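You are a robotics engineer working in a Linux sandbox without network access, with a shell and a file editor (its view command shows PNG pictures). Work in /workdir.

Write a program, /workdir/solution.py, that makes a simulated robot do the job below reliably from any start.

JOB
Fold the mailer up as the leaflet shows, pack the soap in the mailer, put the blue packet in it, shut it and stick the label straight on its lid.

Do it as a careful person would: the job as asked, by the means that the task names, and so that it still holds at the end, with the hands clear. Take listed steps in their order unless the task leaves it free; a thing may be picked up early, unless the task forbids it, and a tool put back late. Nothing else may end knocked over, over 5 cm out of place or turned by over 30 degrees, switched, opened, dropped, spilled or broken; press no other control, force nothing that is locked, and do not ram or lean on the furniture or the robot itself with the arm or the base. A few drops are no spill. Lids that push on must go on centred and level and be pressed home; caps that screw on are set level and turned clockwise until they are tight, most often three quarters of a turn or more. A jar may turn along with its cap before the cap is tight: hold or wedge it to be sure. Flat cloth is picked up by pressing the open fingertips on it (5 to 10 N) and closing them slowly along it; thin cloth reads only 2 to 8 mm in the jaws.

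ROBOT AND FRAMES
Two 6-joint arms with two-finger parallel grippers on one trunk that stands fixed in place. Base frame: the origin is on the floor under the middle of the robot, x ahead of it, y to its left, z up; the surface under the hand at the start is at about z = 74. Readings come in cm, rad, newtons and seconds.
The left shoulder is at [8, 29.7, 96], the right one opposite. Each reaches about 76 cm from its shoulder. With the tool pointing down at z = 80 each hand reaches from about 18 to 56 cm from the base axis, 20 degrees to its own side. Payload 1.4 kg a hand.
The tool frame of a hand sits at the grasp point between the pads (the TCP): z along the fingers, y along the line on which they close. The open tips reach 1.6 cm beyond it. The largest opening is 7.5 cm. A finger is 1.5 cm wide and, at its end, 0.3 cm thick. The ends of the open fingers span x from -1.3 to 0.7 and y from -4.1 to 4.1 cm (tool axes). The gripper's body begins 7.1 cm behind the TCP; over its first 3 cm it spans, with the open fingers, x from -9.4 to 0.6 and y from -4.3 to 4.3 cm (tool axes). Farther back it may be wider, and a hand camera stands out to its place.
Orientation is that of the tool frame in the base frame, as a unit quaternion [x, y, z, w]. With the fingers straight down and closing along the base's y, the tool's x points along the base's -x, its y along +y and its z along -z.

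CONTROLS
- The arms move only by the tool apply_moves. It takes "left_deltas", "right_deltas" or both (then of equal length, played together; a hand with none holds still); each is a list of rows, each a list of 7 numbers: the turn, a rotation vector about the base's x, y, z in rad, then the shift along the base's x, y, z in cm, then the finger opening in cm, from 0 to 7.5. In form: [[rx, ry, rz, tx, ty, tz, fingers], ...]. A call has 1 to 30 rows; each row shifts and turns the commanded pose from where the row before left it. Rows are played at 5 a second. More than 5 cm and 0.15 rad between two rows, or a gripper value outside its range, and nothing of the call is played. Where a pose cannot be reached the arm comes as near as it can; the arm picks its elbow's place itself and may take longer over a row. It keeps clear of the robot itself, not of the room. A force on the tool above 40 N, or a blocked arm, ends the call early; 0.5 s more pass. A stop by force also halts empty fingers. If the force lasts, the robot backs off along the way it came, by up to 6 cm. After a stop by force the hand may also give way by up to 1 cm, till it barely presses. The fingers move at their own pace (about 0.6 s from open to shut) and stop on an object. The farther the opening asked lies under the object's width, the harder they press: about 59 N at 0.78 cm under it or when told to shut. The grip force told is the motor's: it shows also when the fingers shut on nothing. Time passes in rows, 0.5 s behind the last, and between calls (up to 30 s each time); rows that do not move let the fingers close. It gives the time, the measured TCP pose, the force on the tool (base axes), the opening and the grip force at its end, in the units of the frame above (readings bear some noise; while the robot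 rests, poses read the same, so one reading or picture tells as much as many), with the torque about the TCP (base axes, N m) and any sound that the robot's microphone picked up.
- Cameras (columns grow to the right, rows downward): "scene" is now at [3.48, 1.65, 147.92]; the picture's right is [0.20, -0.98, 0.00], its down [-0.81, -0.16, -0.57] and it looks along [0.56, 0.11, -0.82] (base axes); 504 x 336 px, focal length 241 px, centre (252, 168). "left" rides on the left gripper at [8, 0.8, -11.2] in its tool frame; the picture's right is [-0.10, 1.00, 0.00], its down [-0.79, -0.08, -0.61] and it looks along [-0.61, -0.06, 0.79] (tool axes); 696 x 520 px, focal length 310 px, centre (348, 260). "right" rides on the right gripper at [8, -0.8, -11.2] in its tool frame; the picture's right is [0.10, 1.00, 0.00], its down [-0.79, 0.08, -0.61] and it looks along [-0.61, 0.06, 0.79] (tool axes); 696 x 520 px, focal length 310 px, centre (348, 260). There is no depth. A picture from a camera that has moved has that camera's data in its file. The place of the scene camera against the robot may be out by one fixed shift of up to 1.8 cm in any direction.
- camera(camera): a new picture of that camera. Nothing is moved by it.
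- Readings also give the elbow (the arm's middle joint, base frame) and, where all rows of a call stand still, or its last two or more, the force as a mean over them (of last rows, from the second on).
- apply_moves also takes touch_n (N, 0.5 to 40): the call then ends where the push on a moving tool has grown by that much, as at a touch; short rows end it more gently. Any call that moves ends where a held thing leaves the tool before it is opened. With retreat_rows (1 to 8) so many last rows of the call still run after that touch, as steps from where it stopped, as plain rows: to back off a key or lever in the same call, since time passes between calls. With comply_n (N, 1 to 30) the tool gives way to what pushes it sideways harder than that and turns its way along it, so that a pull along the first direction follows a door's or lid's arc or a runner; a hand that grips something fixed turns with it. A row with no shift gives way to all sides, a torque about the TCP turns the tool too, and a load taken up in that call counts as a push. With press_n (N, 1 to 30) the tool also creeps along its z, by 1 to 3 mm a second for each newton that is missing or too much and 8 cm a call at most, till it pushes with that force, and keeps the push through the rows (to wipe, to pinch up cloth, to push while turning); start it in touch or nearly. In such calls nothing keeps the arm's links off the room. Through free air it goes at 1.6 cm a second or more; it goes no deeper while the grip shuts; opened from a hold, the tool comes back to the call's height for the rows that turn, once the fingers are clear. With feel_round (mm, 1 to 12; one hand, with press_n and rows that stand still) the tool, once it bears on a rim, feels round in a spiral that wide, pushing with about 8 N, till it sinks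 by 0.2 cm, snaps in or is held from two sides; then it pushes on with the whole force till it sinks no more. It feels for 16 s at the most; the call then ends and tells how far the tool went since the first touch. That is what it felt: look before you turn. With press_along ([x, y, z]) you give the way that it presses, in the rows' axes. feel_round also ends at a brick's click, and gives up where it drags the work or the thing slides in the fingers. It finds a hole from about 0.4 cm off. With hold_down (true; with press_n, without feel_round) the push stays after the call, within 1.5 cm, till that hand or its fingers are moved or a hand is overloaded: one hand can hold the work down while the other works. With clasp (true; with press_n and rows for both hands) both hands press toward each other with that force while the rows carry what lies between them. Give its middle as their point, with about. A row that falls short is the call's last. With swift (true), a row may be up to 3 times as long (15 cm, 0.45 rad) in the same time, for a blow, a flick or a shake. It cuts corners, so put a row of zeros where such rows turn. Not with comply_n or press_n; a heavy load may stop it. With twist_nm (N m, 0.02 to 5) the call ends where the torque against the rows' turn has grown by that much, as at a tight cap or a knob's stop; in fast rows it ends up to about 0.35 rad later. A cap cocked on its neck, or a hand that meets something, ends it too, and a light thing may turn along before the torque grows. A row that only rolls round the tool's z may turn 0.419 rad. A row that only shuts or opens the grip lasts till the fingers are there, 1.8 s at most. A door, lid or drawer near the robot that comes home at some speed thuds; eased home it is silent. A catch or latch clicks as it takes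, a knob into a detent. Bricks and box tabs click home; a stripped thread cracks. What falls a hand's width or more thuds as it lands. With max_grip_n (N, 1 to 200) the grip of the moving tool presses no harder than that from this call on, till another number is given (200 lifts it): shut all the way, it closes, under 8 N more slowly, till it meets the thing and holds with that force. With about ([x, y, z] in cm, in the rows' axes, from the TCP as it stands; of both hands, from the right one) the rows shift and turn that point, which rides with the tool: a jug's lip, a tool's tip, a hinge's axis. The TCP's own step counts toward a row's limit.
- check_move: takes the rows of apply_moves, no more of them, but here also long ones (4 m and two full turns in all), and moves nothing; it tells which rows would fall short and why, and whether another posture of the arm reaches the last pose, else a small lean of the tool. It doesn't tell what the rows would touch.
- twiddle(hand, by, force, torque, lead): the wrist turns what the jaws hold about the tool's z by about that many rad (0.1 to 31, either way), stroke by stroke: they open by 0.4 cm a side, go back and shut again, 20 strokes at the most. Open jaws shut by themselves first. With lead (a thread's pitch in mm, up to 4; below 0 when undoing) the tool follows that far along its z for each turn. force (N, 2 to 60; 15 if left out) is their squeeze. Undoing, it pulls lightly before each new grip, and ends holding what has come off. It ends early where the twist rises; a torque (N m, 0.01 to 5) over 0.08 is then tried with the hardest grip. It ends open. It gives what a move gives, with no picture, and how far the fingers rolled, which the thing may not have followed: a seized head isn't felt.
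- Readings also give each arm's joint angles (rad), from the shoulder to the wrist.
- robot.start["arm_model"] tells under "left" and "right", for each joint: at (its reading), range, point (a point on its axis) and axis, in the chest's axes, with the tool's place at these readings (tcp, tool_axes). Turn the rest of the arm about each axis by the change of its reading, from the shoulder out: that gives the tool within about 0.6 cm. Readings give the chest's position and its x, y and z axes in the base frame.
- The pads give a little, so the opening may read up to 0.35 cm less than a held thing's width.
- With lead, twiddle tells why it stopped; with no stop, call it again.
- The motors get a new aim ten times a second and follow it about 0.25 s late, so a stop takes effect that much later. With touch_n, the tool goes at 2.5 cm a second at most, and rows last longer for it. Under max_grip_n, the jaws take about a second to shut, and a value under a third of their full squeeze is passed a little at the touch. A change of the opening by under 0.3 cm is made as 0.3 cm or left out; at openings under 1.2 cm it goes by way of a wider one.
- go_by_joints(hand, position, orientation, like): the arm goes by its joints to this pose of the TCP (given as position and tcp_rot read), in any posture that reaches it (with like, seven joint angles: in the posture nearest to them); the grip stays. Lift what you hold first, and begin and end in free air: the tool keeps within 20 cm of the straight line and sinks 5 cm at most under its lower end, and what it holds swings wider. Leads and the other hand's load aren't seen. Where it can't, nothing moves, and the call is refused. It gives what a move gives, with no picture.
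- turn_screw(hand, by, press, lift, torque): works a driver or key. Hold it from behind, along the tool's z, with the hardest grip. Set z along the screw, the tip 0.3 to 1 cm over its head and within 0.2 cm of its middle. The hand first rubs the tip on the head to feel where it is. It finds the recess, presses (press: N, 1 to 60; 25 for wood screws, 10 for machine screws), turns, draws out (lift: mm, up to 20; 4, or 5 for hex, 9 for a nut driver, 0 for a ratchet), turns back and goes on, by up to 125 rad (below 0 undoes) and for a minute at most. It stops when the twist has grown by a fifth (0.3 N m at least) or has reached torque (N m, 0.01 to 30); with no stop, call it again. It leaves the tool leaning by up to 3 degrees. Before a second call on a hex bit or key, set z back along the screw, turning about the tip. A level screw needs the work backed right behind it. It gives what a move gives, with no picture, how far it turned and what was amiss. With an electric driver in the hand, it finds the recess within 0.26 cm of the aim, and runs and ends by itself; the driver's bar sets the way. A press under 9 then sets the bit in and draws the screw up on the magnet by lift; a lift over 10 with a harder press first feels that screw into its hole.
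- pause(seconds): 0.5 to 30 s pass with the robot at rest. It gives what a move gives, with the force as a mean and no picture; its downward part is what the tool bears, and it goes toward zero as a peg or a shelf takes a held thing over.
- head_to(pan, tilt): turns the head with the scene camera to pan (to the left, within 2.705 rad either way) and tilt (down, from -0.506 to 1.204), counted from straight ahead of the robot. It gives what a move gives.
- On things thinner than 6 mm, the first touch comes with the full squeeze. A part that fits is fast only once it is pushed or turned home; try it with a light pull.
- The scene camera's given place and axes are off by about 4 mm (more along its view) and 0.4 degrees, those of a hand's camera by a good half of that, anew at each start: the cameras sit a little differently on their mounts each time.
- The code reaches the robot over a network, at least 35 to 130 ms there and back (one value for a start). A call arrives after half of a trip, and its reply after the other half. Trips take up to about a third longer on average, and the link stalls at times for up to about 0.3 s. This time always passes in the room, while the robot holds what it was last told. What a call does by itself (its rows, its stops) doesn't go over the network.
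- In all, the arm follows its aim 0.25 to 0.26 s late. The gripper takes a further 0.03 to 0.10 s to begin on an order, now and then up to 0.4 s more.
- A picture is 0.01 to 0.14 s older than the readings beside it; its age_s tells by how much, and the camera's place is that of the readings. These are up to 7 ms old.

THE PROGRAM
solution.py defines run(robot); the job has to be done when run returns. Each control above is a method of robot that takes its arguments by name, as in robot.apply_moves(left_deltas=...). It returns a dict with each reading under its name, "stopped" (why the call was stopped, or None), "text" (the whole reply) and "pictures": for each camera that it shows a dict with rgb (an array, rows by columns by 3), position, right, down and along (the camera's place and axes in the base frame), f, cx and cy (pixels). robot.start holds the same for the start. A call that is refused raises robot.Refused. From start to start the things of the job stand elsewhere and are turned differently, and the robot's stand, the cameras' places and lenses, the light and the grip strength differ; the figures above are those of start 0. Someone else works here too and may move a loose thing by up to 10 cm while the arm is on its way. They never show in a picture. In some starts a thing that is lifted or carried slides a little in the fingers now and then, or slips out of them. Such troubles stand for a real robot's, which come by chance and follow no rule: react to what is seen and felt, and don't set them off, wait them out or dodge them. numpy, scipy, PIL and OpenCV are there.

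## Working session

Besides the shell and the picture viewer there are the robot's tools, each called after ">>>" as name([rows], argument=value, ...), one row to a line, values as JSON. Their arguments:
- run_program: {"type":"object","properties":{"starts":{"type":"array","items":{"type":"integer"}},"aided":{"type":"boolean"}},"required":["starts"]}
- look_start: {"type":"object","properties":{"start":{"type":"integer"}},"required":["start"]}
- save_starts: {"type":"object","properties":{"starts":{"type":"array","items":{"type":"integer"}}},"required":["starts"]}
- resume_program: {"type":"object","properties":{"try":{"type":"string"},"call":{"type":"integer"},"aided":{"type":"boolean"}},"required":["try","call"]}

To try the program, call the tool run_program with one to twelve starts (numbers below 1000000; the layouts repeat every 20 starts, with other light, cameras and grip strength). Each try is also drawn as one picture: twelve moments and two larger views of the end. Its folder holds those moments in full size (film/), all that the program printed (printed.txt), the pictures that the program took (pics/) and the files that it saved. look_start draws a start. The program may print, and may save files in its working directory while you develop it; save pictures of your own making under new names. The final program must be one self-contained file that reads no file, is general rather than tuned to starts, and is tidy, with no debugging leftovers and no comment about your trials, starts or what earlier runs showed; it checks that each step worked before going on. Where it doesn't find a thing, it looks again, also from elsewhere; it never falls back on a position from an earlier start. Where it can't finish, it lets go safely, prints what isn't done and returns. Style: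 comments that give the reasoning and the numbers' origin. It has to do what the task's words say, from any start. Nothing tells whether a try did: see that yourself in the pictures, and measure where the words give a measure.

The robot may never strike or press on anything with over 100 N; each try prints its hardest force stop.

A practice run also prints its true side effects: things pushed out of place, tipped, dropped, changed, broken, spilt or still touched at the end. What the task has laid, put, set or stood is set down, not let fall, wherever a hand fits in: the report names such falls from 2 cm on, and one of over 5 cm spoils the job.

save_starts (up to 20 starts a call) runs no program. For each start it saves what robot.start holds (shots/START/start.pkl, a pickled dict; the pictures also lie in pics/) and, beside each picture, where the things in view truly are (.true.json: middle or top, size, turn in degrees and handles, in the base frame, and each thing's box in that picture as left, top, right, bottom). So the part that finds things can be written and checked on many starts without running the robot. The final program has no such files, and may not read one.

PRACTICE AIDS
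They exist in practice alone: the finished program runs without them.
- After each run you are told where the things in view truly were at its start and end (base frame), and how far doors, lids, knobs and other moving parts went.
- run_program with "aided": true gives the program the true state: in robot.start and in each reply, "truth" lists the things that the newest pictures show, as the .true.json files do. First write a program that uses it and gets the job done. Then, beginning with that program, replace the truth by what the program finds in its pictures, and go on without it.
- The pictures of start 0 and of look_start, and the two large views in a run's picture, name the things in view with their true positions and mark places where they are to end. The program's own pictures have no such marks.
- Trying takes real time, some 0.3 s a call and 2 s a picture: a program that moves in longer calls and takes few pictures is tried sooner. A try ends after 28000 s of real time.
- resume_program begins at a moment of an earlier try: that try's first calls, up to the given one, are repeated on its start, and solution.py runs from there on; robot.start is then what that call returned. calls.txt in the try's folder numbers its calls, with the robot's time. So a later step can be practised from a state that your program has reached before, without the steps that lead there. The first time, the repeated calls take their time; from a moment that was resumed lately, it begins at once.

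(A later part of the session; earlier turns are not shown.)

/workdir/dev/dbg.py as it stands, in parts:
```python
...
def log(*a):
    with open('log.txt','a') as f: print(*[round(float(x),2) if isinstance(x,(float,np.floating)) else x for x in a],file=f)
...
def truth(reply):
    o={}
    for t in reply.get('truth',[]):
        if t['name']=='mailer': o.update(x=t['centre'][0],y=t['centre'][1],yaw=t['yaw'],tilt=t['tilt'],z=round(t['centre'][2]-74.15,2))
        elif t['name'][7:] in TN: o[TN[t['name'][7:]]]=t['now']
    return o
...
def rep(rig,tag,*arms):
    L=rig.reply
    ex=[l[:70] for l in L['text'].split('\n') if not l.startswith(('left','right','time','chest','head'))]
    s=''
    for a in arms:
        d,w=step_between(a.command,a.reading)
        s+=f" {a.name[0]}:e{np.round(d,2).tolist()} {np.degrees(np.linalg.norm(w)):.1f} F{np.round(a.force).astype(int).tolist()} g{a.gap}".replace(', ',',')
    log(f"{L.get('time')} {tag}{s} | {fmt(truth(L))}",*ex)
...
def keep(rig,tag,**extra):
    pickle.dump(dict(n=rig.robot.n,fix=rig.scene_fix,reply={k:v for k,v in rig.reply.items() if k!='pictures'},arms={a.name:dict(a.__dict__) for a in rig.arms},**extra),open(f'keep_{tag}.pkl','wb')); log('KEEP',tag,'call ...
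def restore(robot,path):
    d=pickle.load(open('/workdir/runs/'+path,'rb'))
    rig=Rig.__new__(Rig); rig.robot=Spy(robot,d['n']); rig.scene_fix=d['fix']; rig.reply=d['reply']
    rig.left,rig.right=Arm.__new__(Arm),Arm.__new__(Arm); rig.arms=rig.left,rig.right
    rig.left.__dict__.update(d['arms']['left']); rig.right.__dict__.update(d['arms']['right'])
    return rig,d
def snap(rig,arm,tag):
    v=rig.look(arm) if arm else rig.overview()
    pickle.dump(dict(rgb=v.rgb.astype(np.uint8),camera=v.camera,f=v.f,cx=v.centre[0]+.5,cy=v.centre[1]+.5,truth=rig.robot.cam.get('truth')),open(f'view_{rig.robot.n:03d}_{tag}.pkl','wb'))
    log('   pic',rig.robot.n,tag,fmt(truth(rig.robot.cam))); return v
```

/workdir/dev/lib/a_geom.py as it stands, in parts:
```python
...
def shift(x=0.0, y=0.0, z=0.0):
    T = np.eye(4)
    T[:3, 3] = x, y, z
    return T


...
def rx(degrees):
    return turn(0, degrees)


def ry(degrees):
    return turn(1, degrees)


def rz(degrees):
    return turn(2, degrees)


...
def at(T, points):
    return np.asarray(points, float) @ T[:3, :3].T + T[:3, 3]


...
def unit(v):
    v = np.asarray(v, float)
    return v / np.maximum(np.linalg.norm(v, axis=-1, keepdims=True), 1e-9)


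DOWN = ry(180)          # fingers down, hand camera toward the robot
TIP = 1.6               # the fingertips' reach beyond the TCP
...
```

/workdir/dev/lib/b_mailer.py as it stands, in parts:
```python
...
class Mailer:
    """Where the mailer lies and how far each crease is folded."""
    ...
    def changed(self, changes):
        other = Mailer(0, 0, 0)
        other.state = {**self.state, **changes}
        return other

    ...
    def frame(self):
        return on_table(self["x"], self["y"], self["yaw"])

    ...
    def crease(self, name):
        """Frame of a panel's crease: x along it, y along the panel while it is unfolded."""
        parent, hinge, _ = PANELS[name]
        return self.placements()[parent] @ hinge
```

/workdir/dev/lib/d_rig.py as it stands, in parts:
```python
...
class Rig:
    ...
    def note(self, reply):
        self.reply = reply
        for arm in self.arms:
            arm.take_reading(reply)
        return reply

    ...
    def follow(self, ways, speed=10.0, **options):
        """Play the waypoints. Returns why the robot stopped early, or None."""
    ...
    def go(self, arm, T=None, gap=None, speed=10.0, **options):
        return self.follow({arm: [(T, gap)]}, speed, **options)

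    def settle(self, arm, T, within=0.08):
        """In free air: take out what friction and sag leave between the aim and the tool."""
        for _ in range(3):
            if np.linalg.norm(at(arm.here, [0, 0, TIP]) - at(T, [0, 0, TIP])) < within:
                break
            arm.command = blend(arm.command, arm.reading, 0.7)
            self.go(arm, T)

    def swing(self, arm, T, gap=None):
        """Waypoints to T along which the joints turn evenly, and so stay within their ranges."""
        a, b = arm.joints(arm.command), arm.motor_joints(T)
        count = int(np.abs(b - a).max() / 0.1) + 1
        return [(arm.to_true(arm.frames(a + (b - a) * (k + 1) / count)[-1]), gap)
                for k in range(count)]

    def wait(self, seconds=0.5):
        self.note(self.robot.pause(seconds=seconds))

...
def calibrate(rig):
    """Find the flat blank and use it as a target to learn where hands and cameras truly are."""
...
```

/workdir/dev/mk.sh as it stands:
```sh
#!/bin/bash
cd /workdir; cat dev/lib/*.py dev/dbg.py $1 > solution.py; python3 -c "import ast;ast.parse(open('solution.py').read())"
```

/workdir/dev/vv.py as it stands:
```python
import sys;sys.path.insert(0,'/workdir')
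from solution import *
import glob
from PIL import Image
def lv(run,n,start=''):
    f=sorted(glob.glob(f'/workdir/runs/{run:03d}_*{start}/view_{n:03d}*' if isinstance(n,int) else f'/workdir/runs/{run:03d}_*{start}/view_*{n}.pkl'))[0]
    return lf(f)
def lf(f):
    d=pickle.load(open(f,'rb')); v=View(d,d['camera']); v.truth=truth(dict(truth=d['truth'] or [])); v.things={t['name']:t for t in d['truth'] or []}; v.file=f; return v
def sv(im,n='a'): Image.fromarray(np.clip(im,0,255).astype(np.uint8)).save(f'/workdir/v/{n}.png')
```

View /workdir/v/a.png

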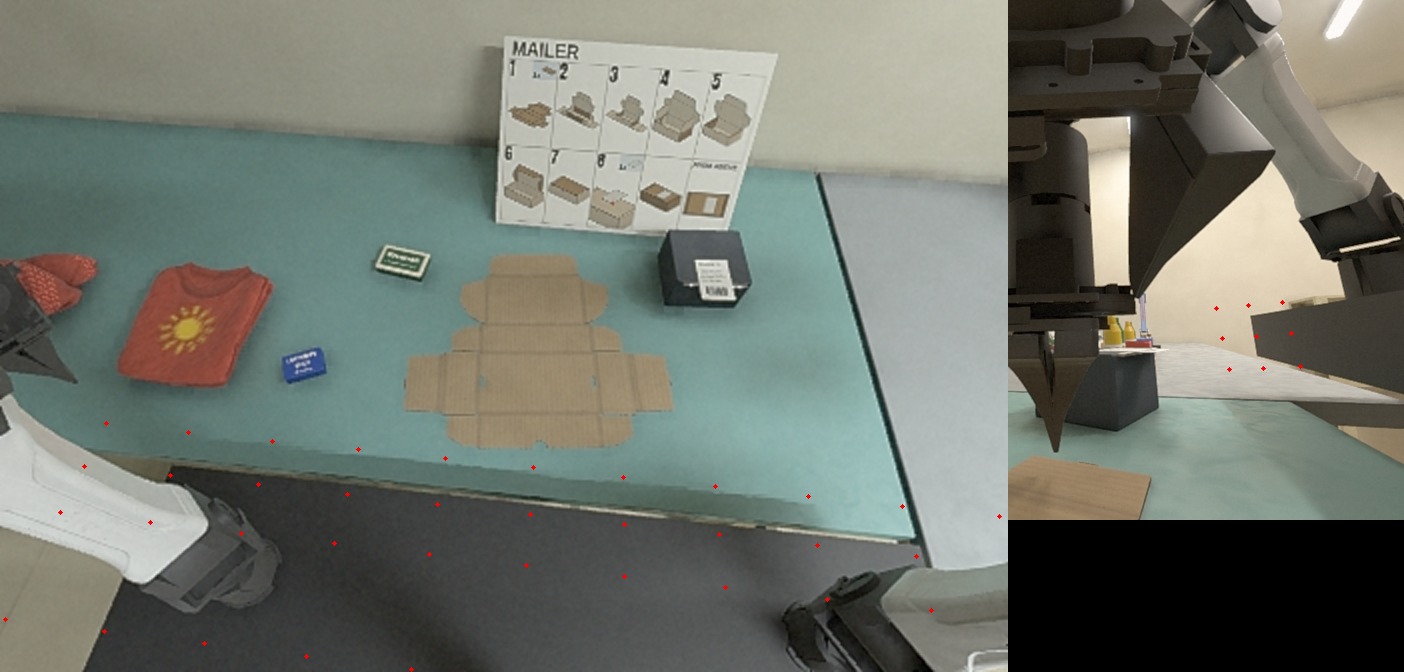

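```bash
cd /workdir
cat > dev/x.py <<'E'
def tool(C,u,r,a,lean,pitch=0,flip=False,gap=0,finger=0,dz=0):
    """finger=+1: the outer finger's tip is at the point, -1 the inner, 0 the middle"""
    p=shift(u,r*np.cos(np.radians(a)),r*np.sin(np.radians(a))+dz)
    return C@p@rx(-lean)@shift(y=-finger*gap/2)@ry(pitch)@rz(180*flip)@DOWN@shift(-0.15,0,-TIP),gap
def touch(rig,arm,T,d,n=4):
    st=rig.go(arm,shift(*d)@T,speed=0.7,touch_n=n)
    got=(at(arm.here,[0,0,TIP])-at(T,[0,0,TIP]))@unit(d); log('   touch',got,bool(st),arm.force); return got
def hold(rig,arm,T,n=12,gap=0):
    rig.follow({arm:rig.swing(arm,shift(z=4)@T,gap)},22); rig.go(arm,shift(z=0.3)@T)
    rig.note(rig.robot.apply_moves(**{arm.name+'_deltas':[[0]*6+[gap]]*6},press_n=n,press_along=[0,0,-1],hold_down=True)); rep(rig,'hold',arm)
def unhold(rig,arm,z=4):
    rig.go(arm,shift(z=z)@arm.aim); arm.command=arm.reading.copy()
E
cat dev/x.py > dev/e.py; cat >> dev/e.py <<'E'
def run(robot):
    rig,d=restore(robot,'011_start3/keep_cal.pkl'); m=Mailer(0,0,0).changed(d['m']); L,R=rig.arms
    hold(rig,L,m.frame@shift(3,4,0.3)@ry(-25)@DOWN@shift(z=-TIP))
    C=m.crease('front'); k=dict(pitch=-25,flip=False)
    T,g=tool(C,-3,5.8,0,25,gap=3,finger=1,**k)
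    rig.follow({R:rig.swing(R,shift(z=4)@T,3)},22); rig.go(R,shift(z=0.8)@T); rig.settle(R,shift(z=0.8)@T)
    dz=0.8-touch(rig,R,shift(z=0.8)@T,[0,0,-1.4])+0.08
    P=lambda r,a,lean,g=3,f=1: tool(C,-3,r,a,lean,gap=g,finger=f,dz=dz,**k)
    rig.follow({R:[P(5.8,0,25),P(4.7,0,25)]},1.5); rep(rig,'push',R); snap(rig,R,'a')
    for a,r in ((5,4.7),(12,4.7),(22,4.7),(35,4.6),(50,4.4),(55,3.2)):
        rig.follow({R:[P(r,a,25)]},2); rep(rig,f'lift{a}',R)
    if truth(rig.reply).get('front',0)<20: return
    rig.follow({R:[P(3,65,25,0)]*4},max_grip_n=15); rep(rig,'grip',R)
    unhold(rig,L); rig.go(L,m.frame@shift(-14,-4,10)@rz(-90)@ry(-10)@rz(90)@rx(-20)@DOWN); snap(rig,L,'a'); rig.wait(); keep(rig,'pinch',m=m.state,dz=dz)
    cur=65
    for A,wait in((70,0),(90,0),(90,10),(110,0),(125,0),(125,10)):
        rig.follow({R:[P(3,a,90-a,0) for a in np.linspace(cur,A,6)]})
        if wait: rig.wait(wait)
        rep(rig,f'fold{A}',R)
        rig.follow({R:[P(3,A,90-A,4,0)]+[P(3.5,a,90-a,6,0) for a in np.linspace(A,max(A-30,60),4)]}); rep(rig,'rel')
        rig.wait(5); rep(rig,'+5')
        cur=max(60,truth(rig.reply).get('front',60))
        rig.follow({R:[P(3,cur,90-cur,6,0)]+[P(3,cur,90-cur,0,0)]*4})
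    snap(rig,L,'a')
E
dev/mk.sh dev/e.py
```

```text
(no output)
```

>>> resume_program(try="011_start3", call=37, aided=true)

```text
start 3: the program ran to its end; ended at 113 s after 16 calls; force stops 0; side effects: pk box is still touched; picture: runs/012_start3/film.png
truly, at the start (base frame, cm): mailer middle [37.1, 0.1, 74.1], turned -84.0 degrees; soap middle [57.1, 25.3, 74.9], turned -99.0 degrees; mailer inside top [37.5, 0.1, 74.3], turned -84.0 degrees; blue packet middle [35.8, 36.7, 74.8], turned -66.0 degrees; label middle [54.3, -26.1, 81.5], turned -86.0 degrees; mailer right front ear middle [30.6, -11.9, 74.1], turned to -0.0 degrees (shut 90.0, open 0.0); mailer right outer wall middle [38.3, -11.8, 74.1], turned to -0.0 degrees (shut 90.0, open 0.0); mailer front wall middle [29.3, -0.7, 74.1], turned to 0.0 degrees (shut 90.0, open 0.0); mailer right wall top middle [38.7, -14.8, 74.1], turned to -0.0 degrees (shut 90.0, open 0.0); mailer right inner wall middle [39.0, -17.7, 74.1], turned to 0.0 degrees (shut 90.0, open 0.0); mailer right back ear middle [45.9, -10.2, 74.1], turned to 0.0 degrees (shut 90.0, open 0.0); mailer left inner wall middle [35.2, 17.9, 74.1], turned to -0.0 degrees (shut 90.0, open 0.0); mailer back wall middle [44.8, 0.9, 74.1], turned to -0.0 degrees (shut 90.0, open 0.0); mailer left wall top middle [35.5, 15.0, 74.1], turned to -0.0 degrees (shut 90.0, open 0.0); mailer left outer wall middle [35.8, 12.0, 74.1], turned to -0.0 degrees (shut 90.0, open 0.0); mailer left front ear middle [28.3, 10.4, 74.1], turned to -0.0 degrees (shut 90.0, open 0.0)
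truly, at the end (base frame, cm): mailer middle [37.1, 0.1, 74.1], turned -84.0 degrees; soap middle [57.1, 25.3, 74.9], turned -99.0 degrees; mailer inside top [37.5, 0.1, 74.3], turned -84.0 degrees; blue packet middle [35.8, 36.7, 74.8], turned -66.0 degrees; label middle [54.3, -26.1, 81.5], turned -86.0 degrees; mailer back wall middle [44.9, 0.9, 74.2], turned to 0.0 degrees (shut 90.0, open 0.0); mailer front wall middle [29.4, -0.7, 74.2], turned to 0.4 degrees (shut 90.0, open 0.0); mailer right front ear middle [30.7, -11.9, 74.2], turned to 0.0 degrees (shut 90.0, open 0.0); mailer right back ear middle [45.9, -10.3, 74.2], turned to 0.0 degrees (shut 90.0, open 0.0); mailer right outer wall middle [38.4, -11.8, 74.2], turned to 0.0 degrees (shut 90.0, open 0.0); mailer lid middle [52.5, 1.7, 74.2], turned to -0.0 degrees (shut 90.0, open 0.0); mailer right wall top middle [38.7, -14.8, 74.2], turned to -0.0 degrees (shut 90.0, open 0.0); mailer right lid wing middle [53.6, -8.3, 74.2], turned to 0.0 degrees (shut 90.0, open 0.0); mailer left back ear middle [43.5, 12.1, 74.2], turned to 0.0 degrees (shut 90.0, open 0.0); mailer left outer wall middle [35.8, 12.0, 74.2], turned to 0.0 degrees (shut 90.0, open 0.0); mailer left front ear middle [28.3, 10.4, 74.2], turned to 0.0 degrees (shut 90.0, open 0.0)
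truly, parts that move: mailer right front ear turns from 90 (shut) to 0 (open) degrees: -0 at the start, -0 to -0 on the way, 0 at the end; mailer right outer wall turns from 90 (shut) to 0 (open) degrees: -0 at the start, -0 to -0 on the way, 0 at the end; mailer front wall turns from 90 (shut) to 0 (open) degrees: 0 at the start, 0 to 0.4 on the way, 0.4 at the end; mailer right wall top turns from 90 (shut) to 0 (open) degrees: -0 at the start, -0 to -0 on the way, -0 at the end; mailer right inner wall turns from 90 (shut) to 0 (open) degrees: 0 at the start, 0 to 0 on the way, -0 at the end; mailer right back ear turns from 90 (shut) to 0 (open) degrees: 0 at the start, 0 to 0 on the way, 0 at the end; mailer left inner wall turns from 90 (shut) to 0 (open) degrees: -0 at the start, -0 to -0 on the way, -0 at the end; mailer back wall turns from 90 (shut) to 0 (open) degrees: -0 at the start, -0 to -0 on the way, 0 at the end
```

```bash
cd /workdir; cat $(ls -d runs/* | tail -1)/log.txt
```

```text
91.4 hold l:e[-0.06,0.05,-0.08] 0.5 F[-2,2,13] g0.0 | x=37.1 y=0.1 yaw=-84
   touch 0.38 True [-2.4 -1.9  2.8]
105.6 push r:e[-0.65,-0.01,-0.13] 1.1 F[-7,-3,12] g3.01 | x=37.1 y=0.1 yaw=-84
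   pic 47 a x=37.1 y=0.1 yaw=-84
106.8 lift5 r:e[-0.68,0.01,-0.4] 1.5 F[-2,1,-1] g3.02 | x=37.1 y=0.1 yaw=-84
107.8 lift12 r:e[-0.21,0.09,-0.08] 0.7 F[0,1,-1] g3.0 | x=37.1 y=0.1 yaw=-84
109.1 lift22 r:e[-0.1,0.09,-0.1] 0.6 F[0,1,-2] g3.0 | x=37.1 y=0.1 yaw=-84
110.3 lift35 r:e[-0.03,0.11,-0.03] 0.5 F[0,0,-1] g3.0 | x=37.1 y=0.1 yaw=-84
111.8 lift50 r:e[-0.07,0.16,-0.02] 0.5 F[0,0,-1] g3.0 | x=37.1 y=0.1 yaw=-84
113.2 lift55 r:e[-0.08,0.02,-0.11] 0.4 F[0,0,1] g3.0 | x=37.1 y=0.1 yaw=-84
```

```bash
cd /workdir; ls dev dev/lib runs; cat dev/mk.sh
```

```text
dev:
base0.py
base1.py
cal1.pkl
cal1.py
cal2.py
cal3.py
dbg.py
e.py
e1.py
kin.py
lib
mk.sh
sheet.py
vv.py
vw.py
x.py

dev/lib:
a_geom.py
b_mailer.py
c_vision.py
d_rig.py

runs:
002_start1
003_start1
004_start1
005_start3
006_start3
007_start3
008_start3
009_start3
010_start14
010_start16
010_start3
011_start3
012_start3
#!/bin/bash
cd /workdir; cat dev/lib/*.py dev/dbg.py $1 > solution.py; python3 -c "import ast;ast.parse(open('solution.py').read())"
```

```bash
cd /workdir; cat dev/lib/a_geom.py dev/lib/b_mailer.py
```

```text
import cv2
import numpy as np
from scipy.ndimage import map_coordinates
from scipy.optimize import least_squares
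from scipy.spatial.transform import Rotation

TABLE = 74.0            # height of the table top; the calibration absorbs what it is off by
UP = np.array([0.0, 0.0, 1.0])


class Failed(Exception):
    """A step of the job could not be done."""


# --------------------------------------------------------------------------- geometry
# Poses are 4 x 4 matrices, lengths are in cm and angles in degrees (joints: rad).

def shift(x=0.0, y=0.0, z=0.0):
    T = np.eye(4)
    T[:3, 3] = x, y, z
    return T


def turn(axis, degrees):
    """A turn about coordinate axis 0, 1 or 2."""
    c, s = np.cos(np.radians(degrees)), np.sin(np.radians(degrees))
    i, j = (axis + 1) % 3, (axis + 2) % 3
    T = np.eye(4)
    T[i, i], T[i, j], T[j, i], T[j, j] = c, -s, s, c
    return T


def rx(degrees):
    return turn(0, degrees)


def ry(degrees):
    return turn(1, degrees)


def rz(degrees):
    return turn(2, degrees)


def pose(rotation, position):
    T = shift(*position)
    T[:3, :3] = rotation
    return T


def twist(v):
    """The pose given by a shift and a rotation vector in degrees."""
    return pose(cv2.Rodrigues(np.radians(np.asarray(v[3:6], float)))[0], v[:3])


def inv(T):
    return pose(T[:3, :3].T, -T[:3, :3].T @ T[:3, 3])


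def at(T, points):
    return np.asarray(points, float) @ T[:3, :3].T + T[:3, 3]


def step_between(A, B):
    """Shift and rotation vector (rad) from pose A to pose B, in the outer axes."""
    return B[:3, 3] - A[:3, 3], Rotation.from_matrix(B[:3, :3] @ A[:3, :3].T).as_rotvec()


def blend(A, B, t):
    d, w = step_between(A, B)
    return pose(cv2.Rodrigues(w * t)[0] @ A[:3, :3], A[:3, 3] + d * t)


def on_table(x, y, yaw):
    return shift(x, y, TABLE) @ rz(yaw)


def wrap(degrees, period=360):
    return (degrees + period / 2) % period - period / 2


def unit(v):
    v = np.asarray(v, float)
    return v / np.maximum(np.linalg.norm(v, axis=-1, keepdims=True), 1e-9)


DOWN = ry(180)          # fingers down, hand camera toward the robot
TIP = 1.6               # the fingertips' reach beyond the TCP


# --------------------------------------------------------------------------- the arms

class Arm:
    """Kinematics of one arm, and the difference between its readings and the truth.

    The link lengths and joint ranges are those of robot.start["arm_model"].
    """

    UPPER, FORE, FORE_BEND, WRIST = 26.4, 25.224, 0.2402, 7.4
    HAND = np.array([4.4, 0.0, 16.63])
    LOW = np.array([-2.583, -1.536, 0.36, -1.536, 0.035, -2.059])    # elbow: short of straight
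    HIGH = np.array([3.019, 2.059, 3.054, 1.536, 3.107, 2.059])
    # Likely size of each error: six joint zeros (degrees), the foot's place (cm), and the
    # camera's shift (cm) and turn (degrees) on its mount.
    SPREAD = np.array([1.2, 0.4, 0.5, 3, 3, 3, 1.0, 1.0, 0.4, 0.3, 0.3, 0.5, 0.2, 0.2, 0.2])
    SAG = np.radians(0.4)   # the wrist gives about this much under a level hand's weight

    def __init__(self, name, start):
        self.name = name
        self.side = 1 if name == "left" else -1
        self.foot = np.array([6.0, 30.0 * self.side, 96.0])
        self.error = np.zeros(15)
        self.take_reading(start)
        self.command = self.reading.copy()      # the commanded pose, as the robot counts it
        self.gap_command = min(self.gap, 7.5)
        self.mount = inv(self.reading) @ camera_pose(start["pictures"][name])

    def take_reading(self, reply):
        rotation = Rotation.from_quat(reply[self.name + "_tcp_rot"]).as_matrix()
        self.reading = pose(rotation, reply[self.name + "_position"])
        self.force = np.array(reply[self.name + "_ft_force"], float)
        self.gap = float(reply[self.name + "_finger_gap"])

    def frames(self, q):
        """Poses of the shoulder, elbow, the two wrist joints and the TCP."""
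        d = np.degrees(q)
        bend = np.degrees(self.FORE_BEND)
        shoulder = shift(*self.foot) @ rz(-self.side * d[0]) @ shift(x=2.0)
        elbow = shoulder @ ry(d[1]) @ shift(z=self.UPPER)
        wrist = elbow @ ry(d[2] - bend) @ shift(z=self.FORE)
        knuckle = wrist @ ry(d[3] + bend) @ shift(z=self.WRIST)
        tcp = knuckle @ rx(self.side * (90 - d[4])) @ rz(-self.side * d[5]) @ shift(*self.HAND)
        return shoulder, elbow, wrist, knuckle, tcp

    def joints(self, T):
        """Inverse kinematics, elbow up. Beyond reach, the elbow angle falls out of range."""
        R = T[:3, :3]
        knuckle = T[:3, 3] - R @ self.HAND - self.foot
        yaw = np.arctan2(knuckle[1], knuckle[0])
        out = np.array([np.cos(yaw), np.sin(yaw), 0.0])
        pitch = (np.arctan2(R[:, 2] @ out, R[2, 2]) + 0.5) % (2 * np.pi) - 0.5
        swing = np.arcsin(np.clip(R[1, 2] * out[0] - R[0, 2] * out[1], -1, 1))
        axis = np.cos(pitch) * out - np.sin(pitch) * UP
        roll = np.arctan2(R[:, 1] @ axis, R[:, 0] @ axis)
        r = knuckle @ out - 2.0 - self.WRIST * np.sin(pitch)
        h = knuckle[2] - self.WRIST * np.cos(pitch)
        c = (r * r + h * h - self.UPPER ** 2 - self.FORE ** 2) / (2 * self.UPPER * self.FORE)
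        bend = np.arccos(np.clip(c, -1, 1)) - max(c - 1, 0)
        lift = np.arctan2(r, h) - np.arctan2(self.FORE * np.sin(bend),
                                             self.UPPER + self.FORE * np.cos(bend))
        elbow = bend + self.FORE_BEND
        return np.array([-self.side * yaw, lift, elbow, pitch - lift - elbow,
                         np.pi / 2 + self.side * swing, self.side * roll])

    def joint_errors(self, q, error):
        pitch = q[1] + q[2] + q[3]
        sag = [0, 0, 0, np.sin(pitch), -0.5 * np.cos(pitch) * np.cos(q[4]), 0]
        return np.radians(error[:6]) + self.SAG * np.array(sag)

    def to_true(self, reading, error=None):
        error = self.error if error is None else error
        q = self.joints(reading)
        return shift(*error[6:9]) @ self.frames(q + self.joint_errors(q, error))[-1]

    def motor_joints(self, T):
        """The joint readings at which the tool truly has pose T."""
        q = self.joints(shift(*-self.error[6:9]) @ T)
        return q - self.joint_errors(q, self.error)

    def to_reading(self, T):
        return self.frames(self.motor_joints(T))[-1]

    def camera_at(self, reading, error=None):
        error = self.error if error is None else error
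        return self.to_true(reading, error) @ self.mount @ twist(error[9:])

    def slack(self, T):
        """How far (rad) the tightest joint is from its end with the tool at T."""
        q = self.motor_joints(T)
        return min((q - self.LOW).min(), (self.HIGH - q).min())

    @property
    def here(self):
        return self.to_true(self.reading)

    @property
    def aim(self):
        return self.to_true(self.command)


def camera_pose(picture):
    return pose(np.array([picture["right"], picture["down"], picture["along"]]).T,
                picture["position"])


# --------------------------------------------------------------------------- the mailer
# Mailer frame: origin on the table under the middle of the floor panel, x along its length,
# y toward the lid. The outlines were measured on a top view of the flat blank.

CARD = 0.3
WALL_Y, LID_Y, TUCK_Y, TUCK_END = 5.15, 10.45, 20.42, 25.05
EAR_X, SIDE_X, RIM_X, INNER_X, INNER_END, WING_X = 8.98, 9.33, 14.62, 15.31, 20.36, 8.18


def _panels():
    """name -> (parent, hinge frame whose x is the crease, outline on the flat blank)."""
    def both(half):
        return half + [(-x, y) for x, y in half[::-1]]

    def hinge(x, y, yaw):
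        return shift(x, y, CARD / 2) @ rz(yaw)

    panels = {
        "floor": (None, None, both([(SIDE_X, -WALL_Y), (SIDE_X, WALL_Y)])),
        "front": ("floor", hinge(0, -WALL_Y, 180),
                  both([(0.5, -9.45), (1.05, -10.4), (EAR_X, -10.4), (EAR_X, -WALL_Y)])),
        "back": ("floor", hinge(0, WALL_Y, 0), both([(EAR_X, WALL_Y), (EAR_X, LID_Y)])),
        "lid": ("back", hinge(0, LID_Y, 0), both([(WING_X, LID_Y), (WING_X, TUCK_Y)])),
        "tuck": ("lid", hinge(0, TUCK_Y, 0),
                 both([(7.75, TUCK_Y), (7.7, 23.47), (7.05, 24.46), (6.09, TUCK_END)])),
    }
    ear = [(EAR_X, 5.42), (13.4, 5.42), (13.7, 5.75), (13.7, 8.63), (11.2, 10.08), (EAR_X, 10.23)]
    wing = [(WING_X, 10.65), (9.56, 11.04), (11.06, 12.44), (12.57, 14.82), (12.57, 18.19),
            (WING_X, 19.74)]
    for s, tag in ((1, "+"), (-1, "-")):
        for name, parent, x, outline in (
                ("front ear", "front", EAR_X, [(x, -y) for x, y in ear[::-1]]),
                ("back ear", "back", EAR_X, ear),
                ("wing", "lid", WING_X, wing),
                ("side", "floor", SIDE_X, [(SIDE_X, -5.3), (RIM_X, -5.3), (RIM_X, 5.3), (SIDE_X, 5.3)]),
                ("rim", "side" + tag, RIM_X,
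                 [(RIM_X, -4.9), (INNER_X, -4.87), (INNER_X, 4.87), (RIM_X, 4.9)]),
                ("inner", "rim" + tag, INNER_X,
                 [(INNER_X, -4.87), (INNER_END, -4.59), (INNER_END, 4.59), (INNER_X, 4.87)])):
            panels[name + tag] = (parent, hinge(s * x, 0, -90 * s),
                                  [(s * u, v) for u, v in outline][::s])
    return {name: (parent, frame, np.array(outline))
            for name, (parent, frame, outline) in panels.items()}


PANELS = _panels()


class Mailer:
    """Where the mailer lies and how far each crease is folded."""

    def __init__(self, x, y, yaw):
        self.state = dict.fromkeys(PANELS, 0.0)
        self.state.update(x=x, y=y, yaw=yaw)

    def __getitem__(self, key):
        return self.state[key]

    def changed(self, changes):
        other = Mailer(0, 0, 0)
        other.state = {**self.state, **changes}
        return other

    @property
    def frame(self):
        return on_table(self["x"], self["y"], self["yaw"])

    def placements(self):
        """For each panel, the pose that takes flat-blank coordinates to the room."""
        placed = {}
        for name, (parent, hinge, _) in PANELS.items():
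            if parent is None:
                placed[name] = self.frame
            elif self[name]:
                placed[name] = placed[parent] @ hinge @ rx(self[name]) @ inv(hinge)
            else:
                placed[name] = placed[parent]
        return placed

    def crease(self, name):
        """Frame of a panel's crease: x along it, y along the panel while it is unfolded."""
        parent, hinge, _ = PANELS[name]
        return self.placements()[parent] @ hinge
```

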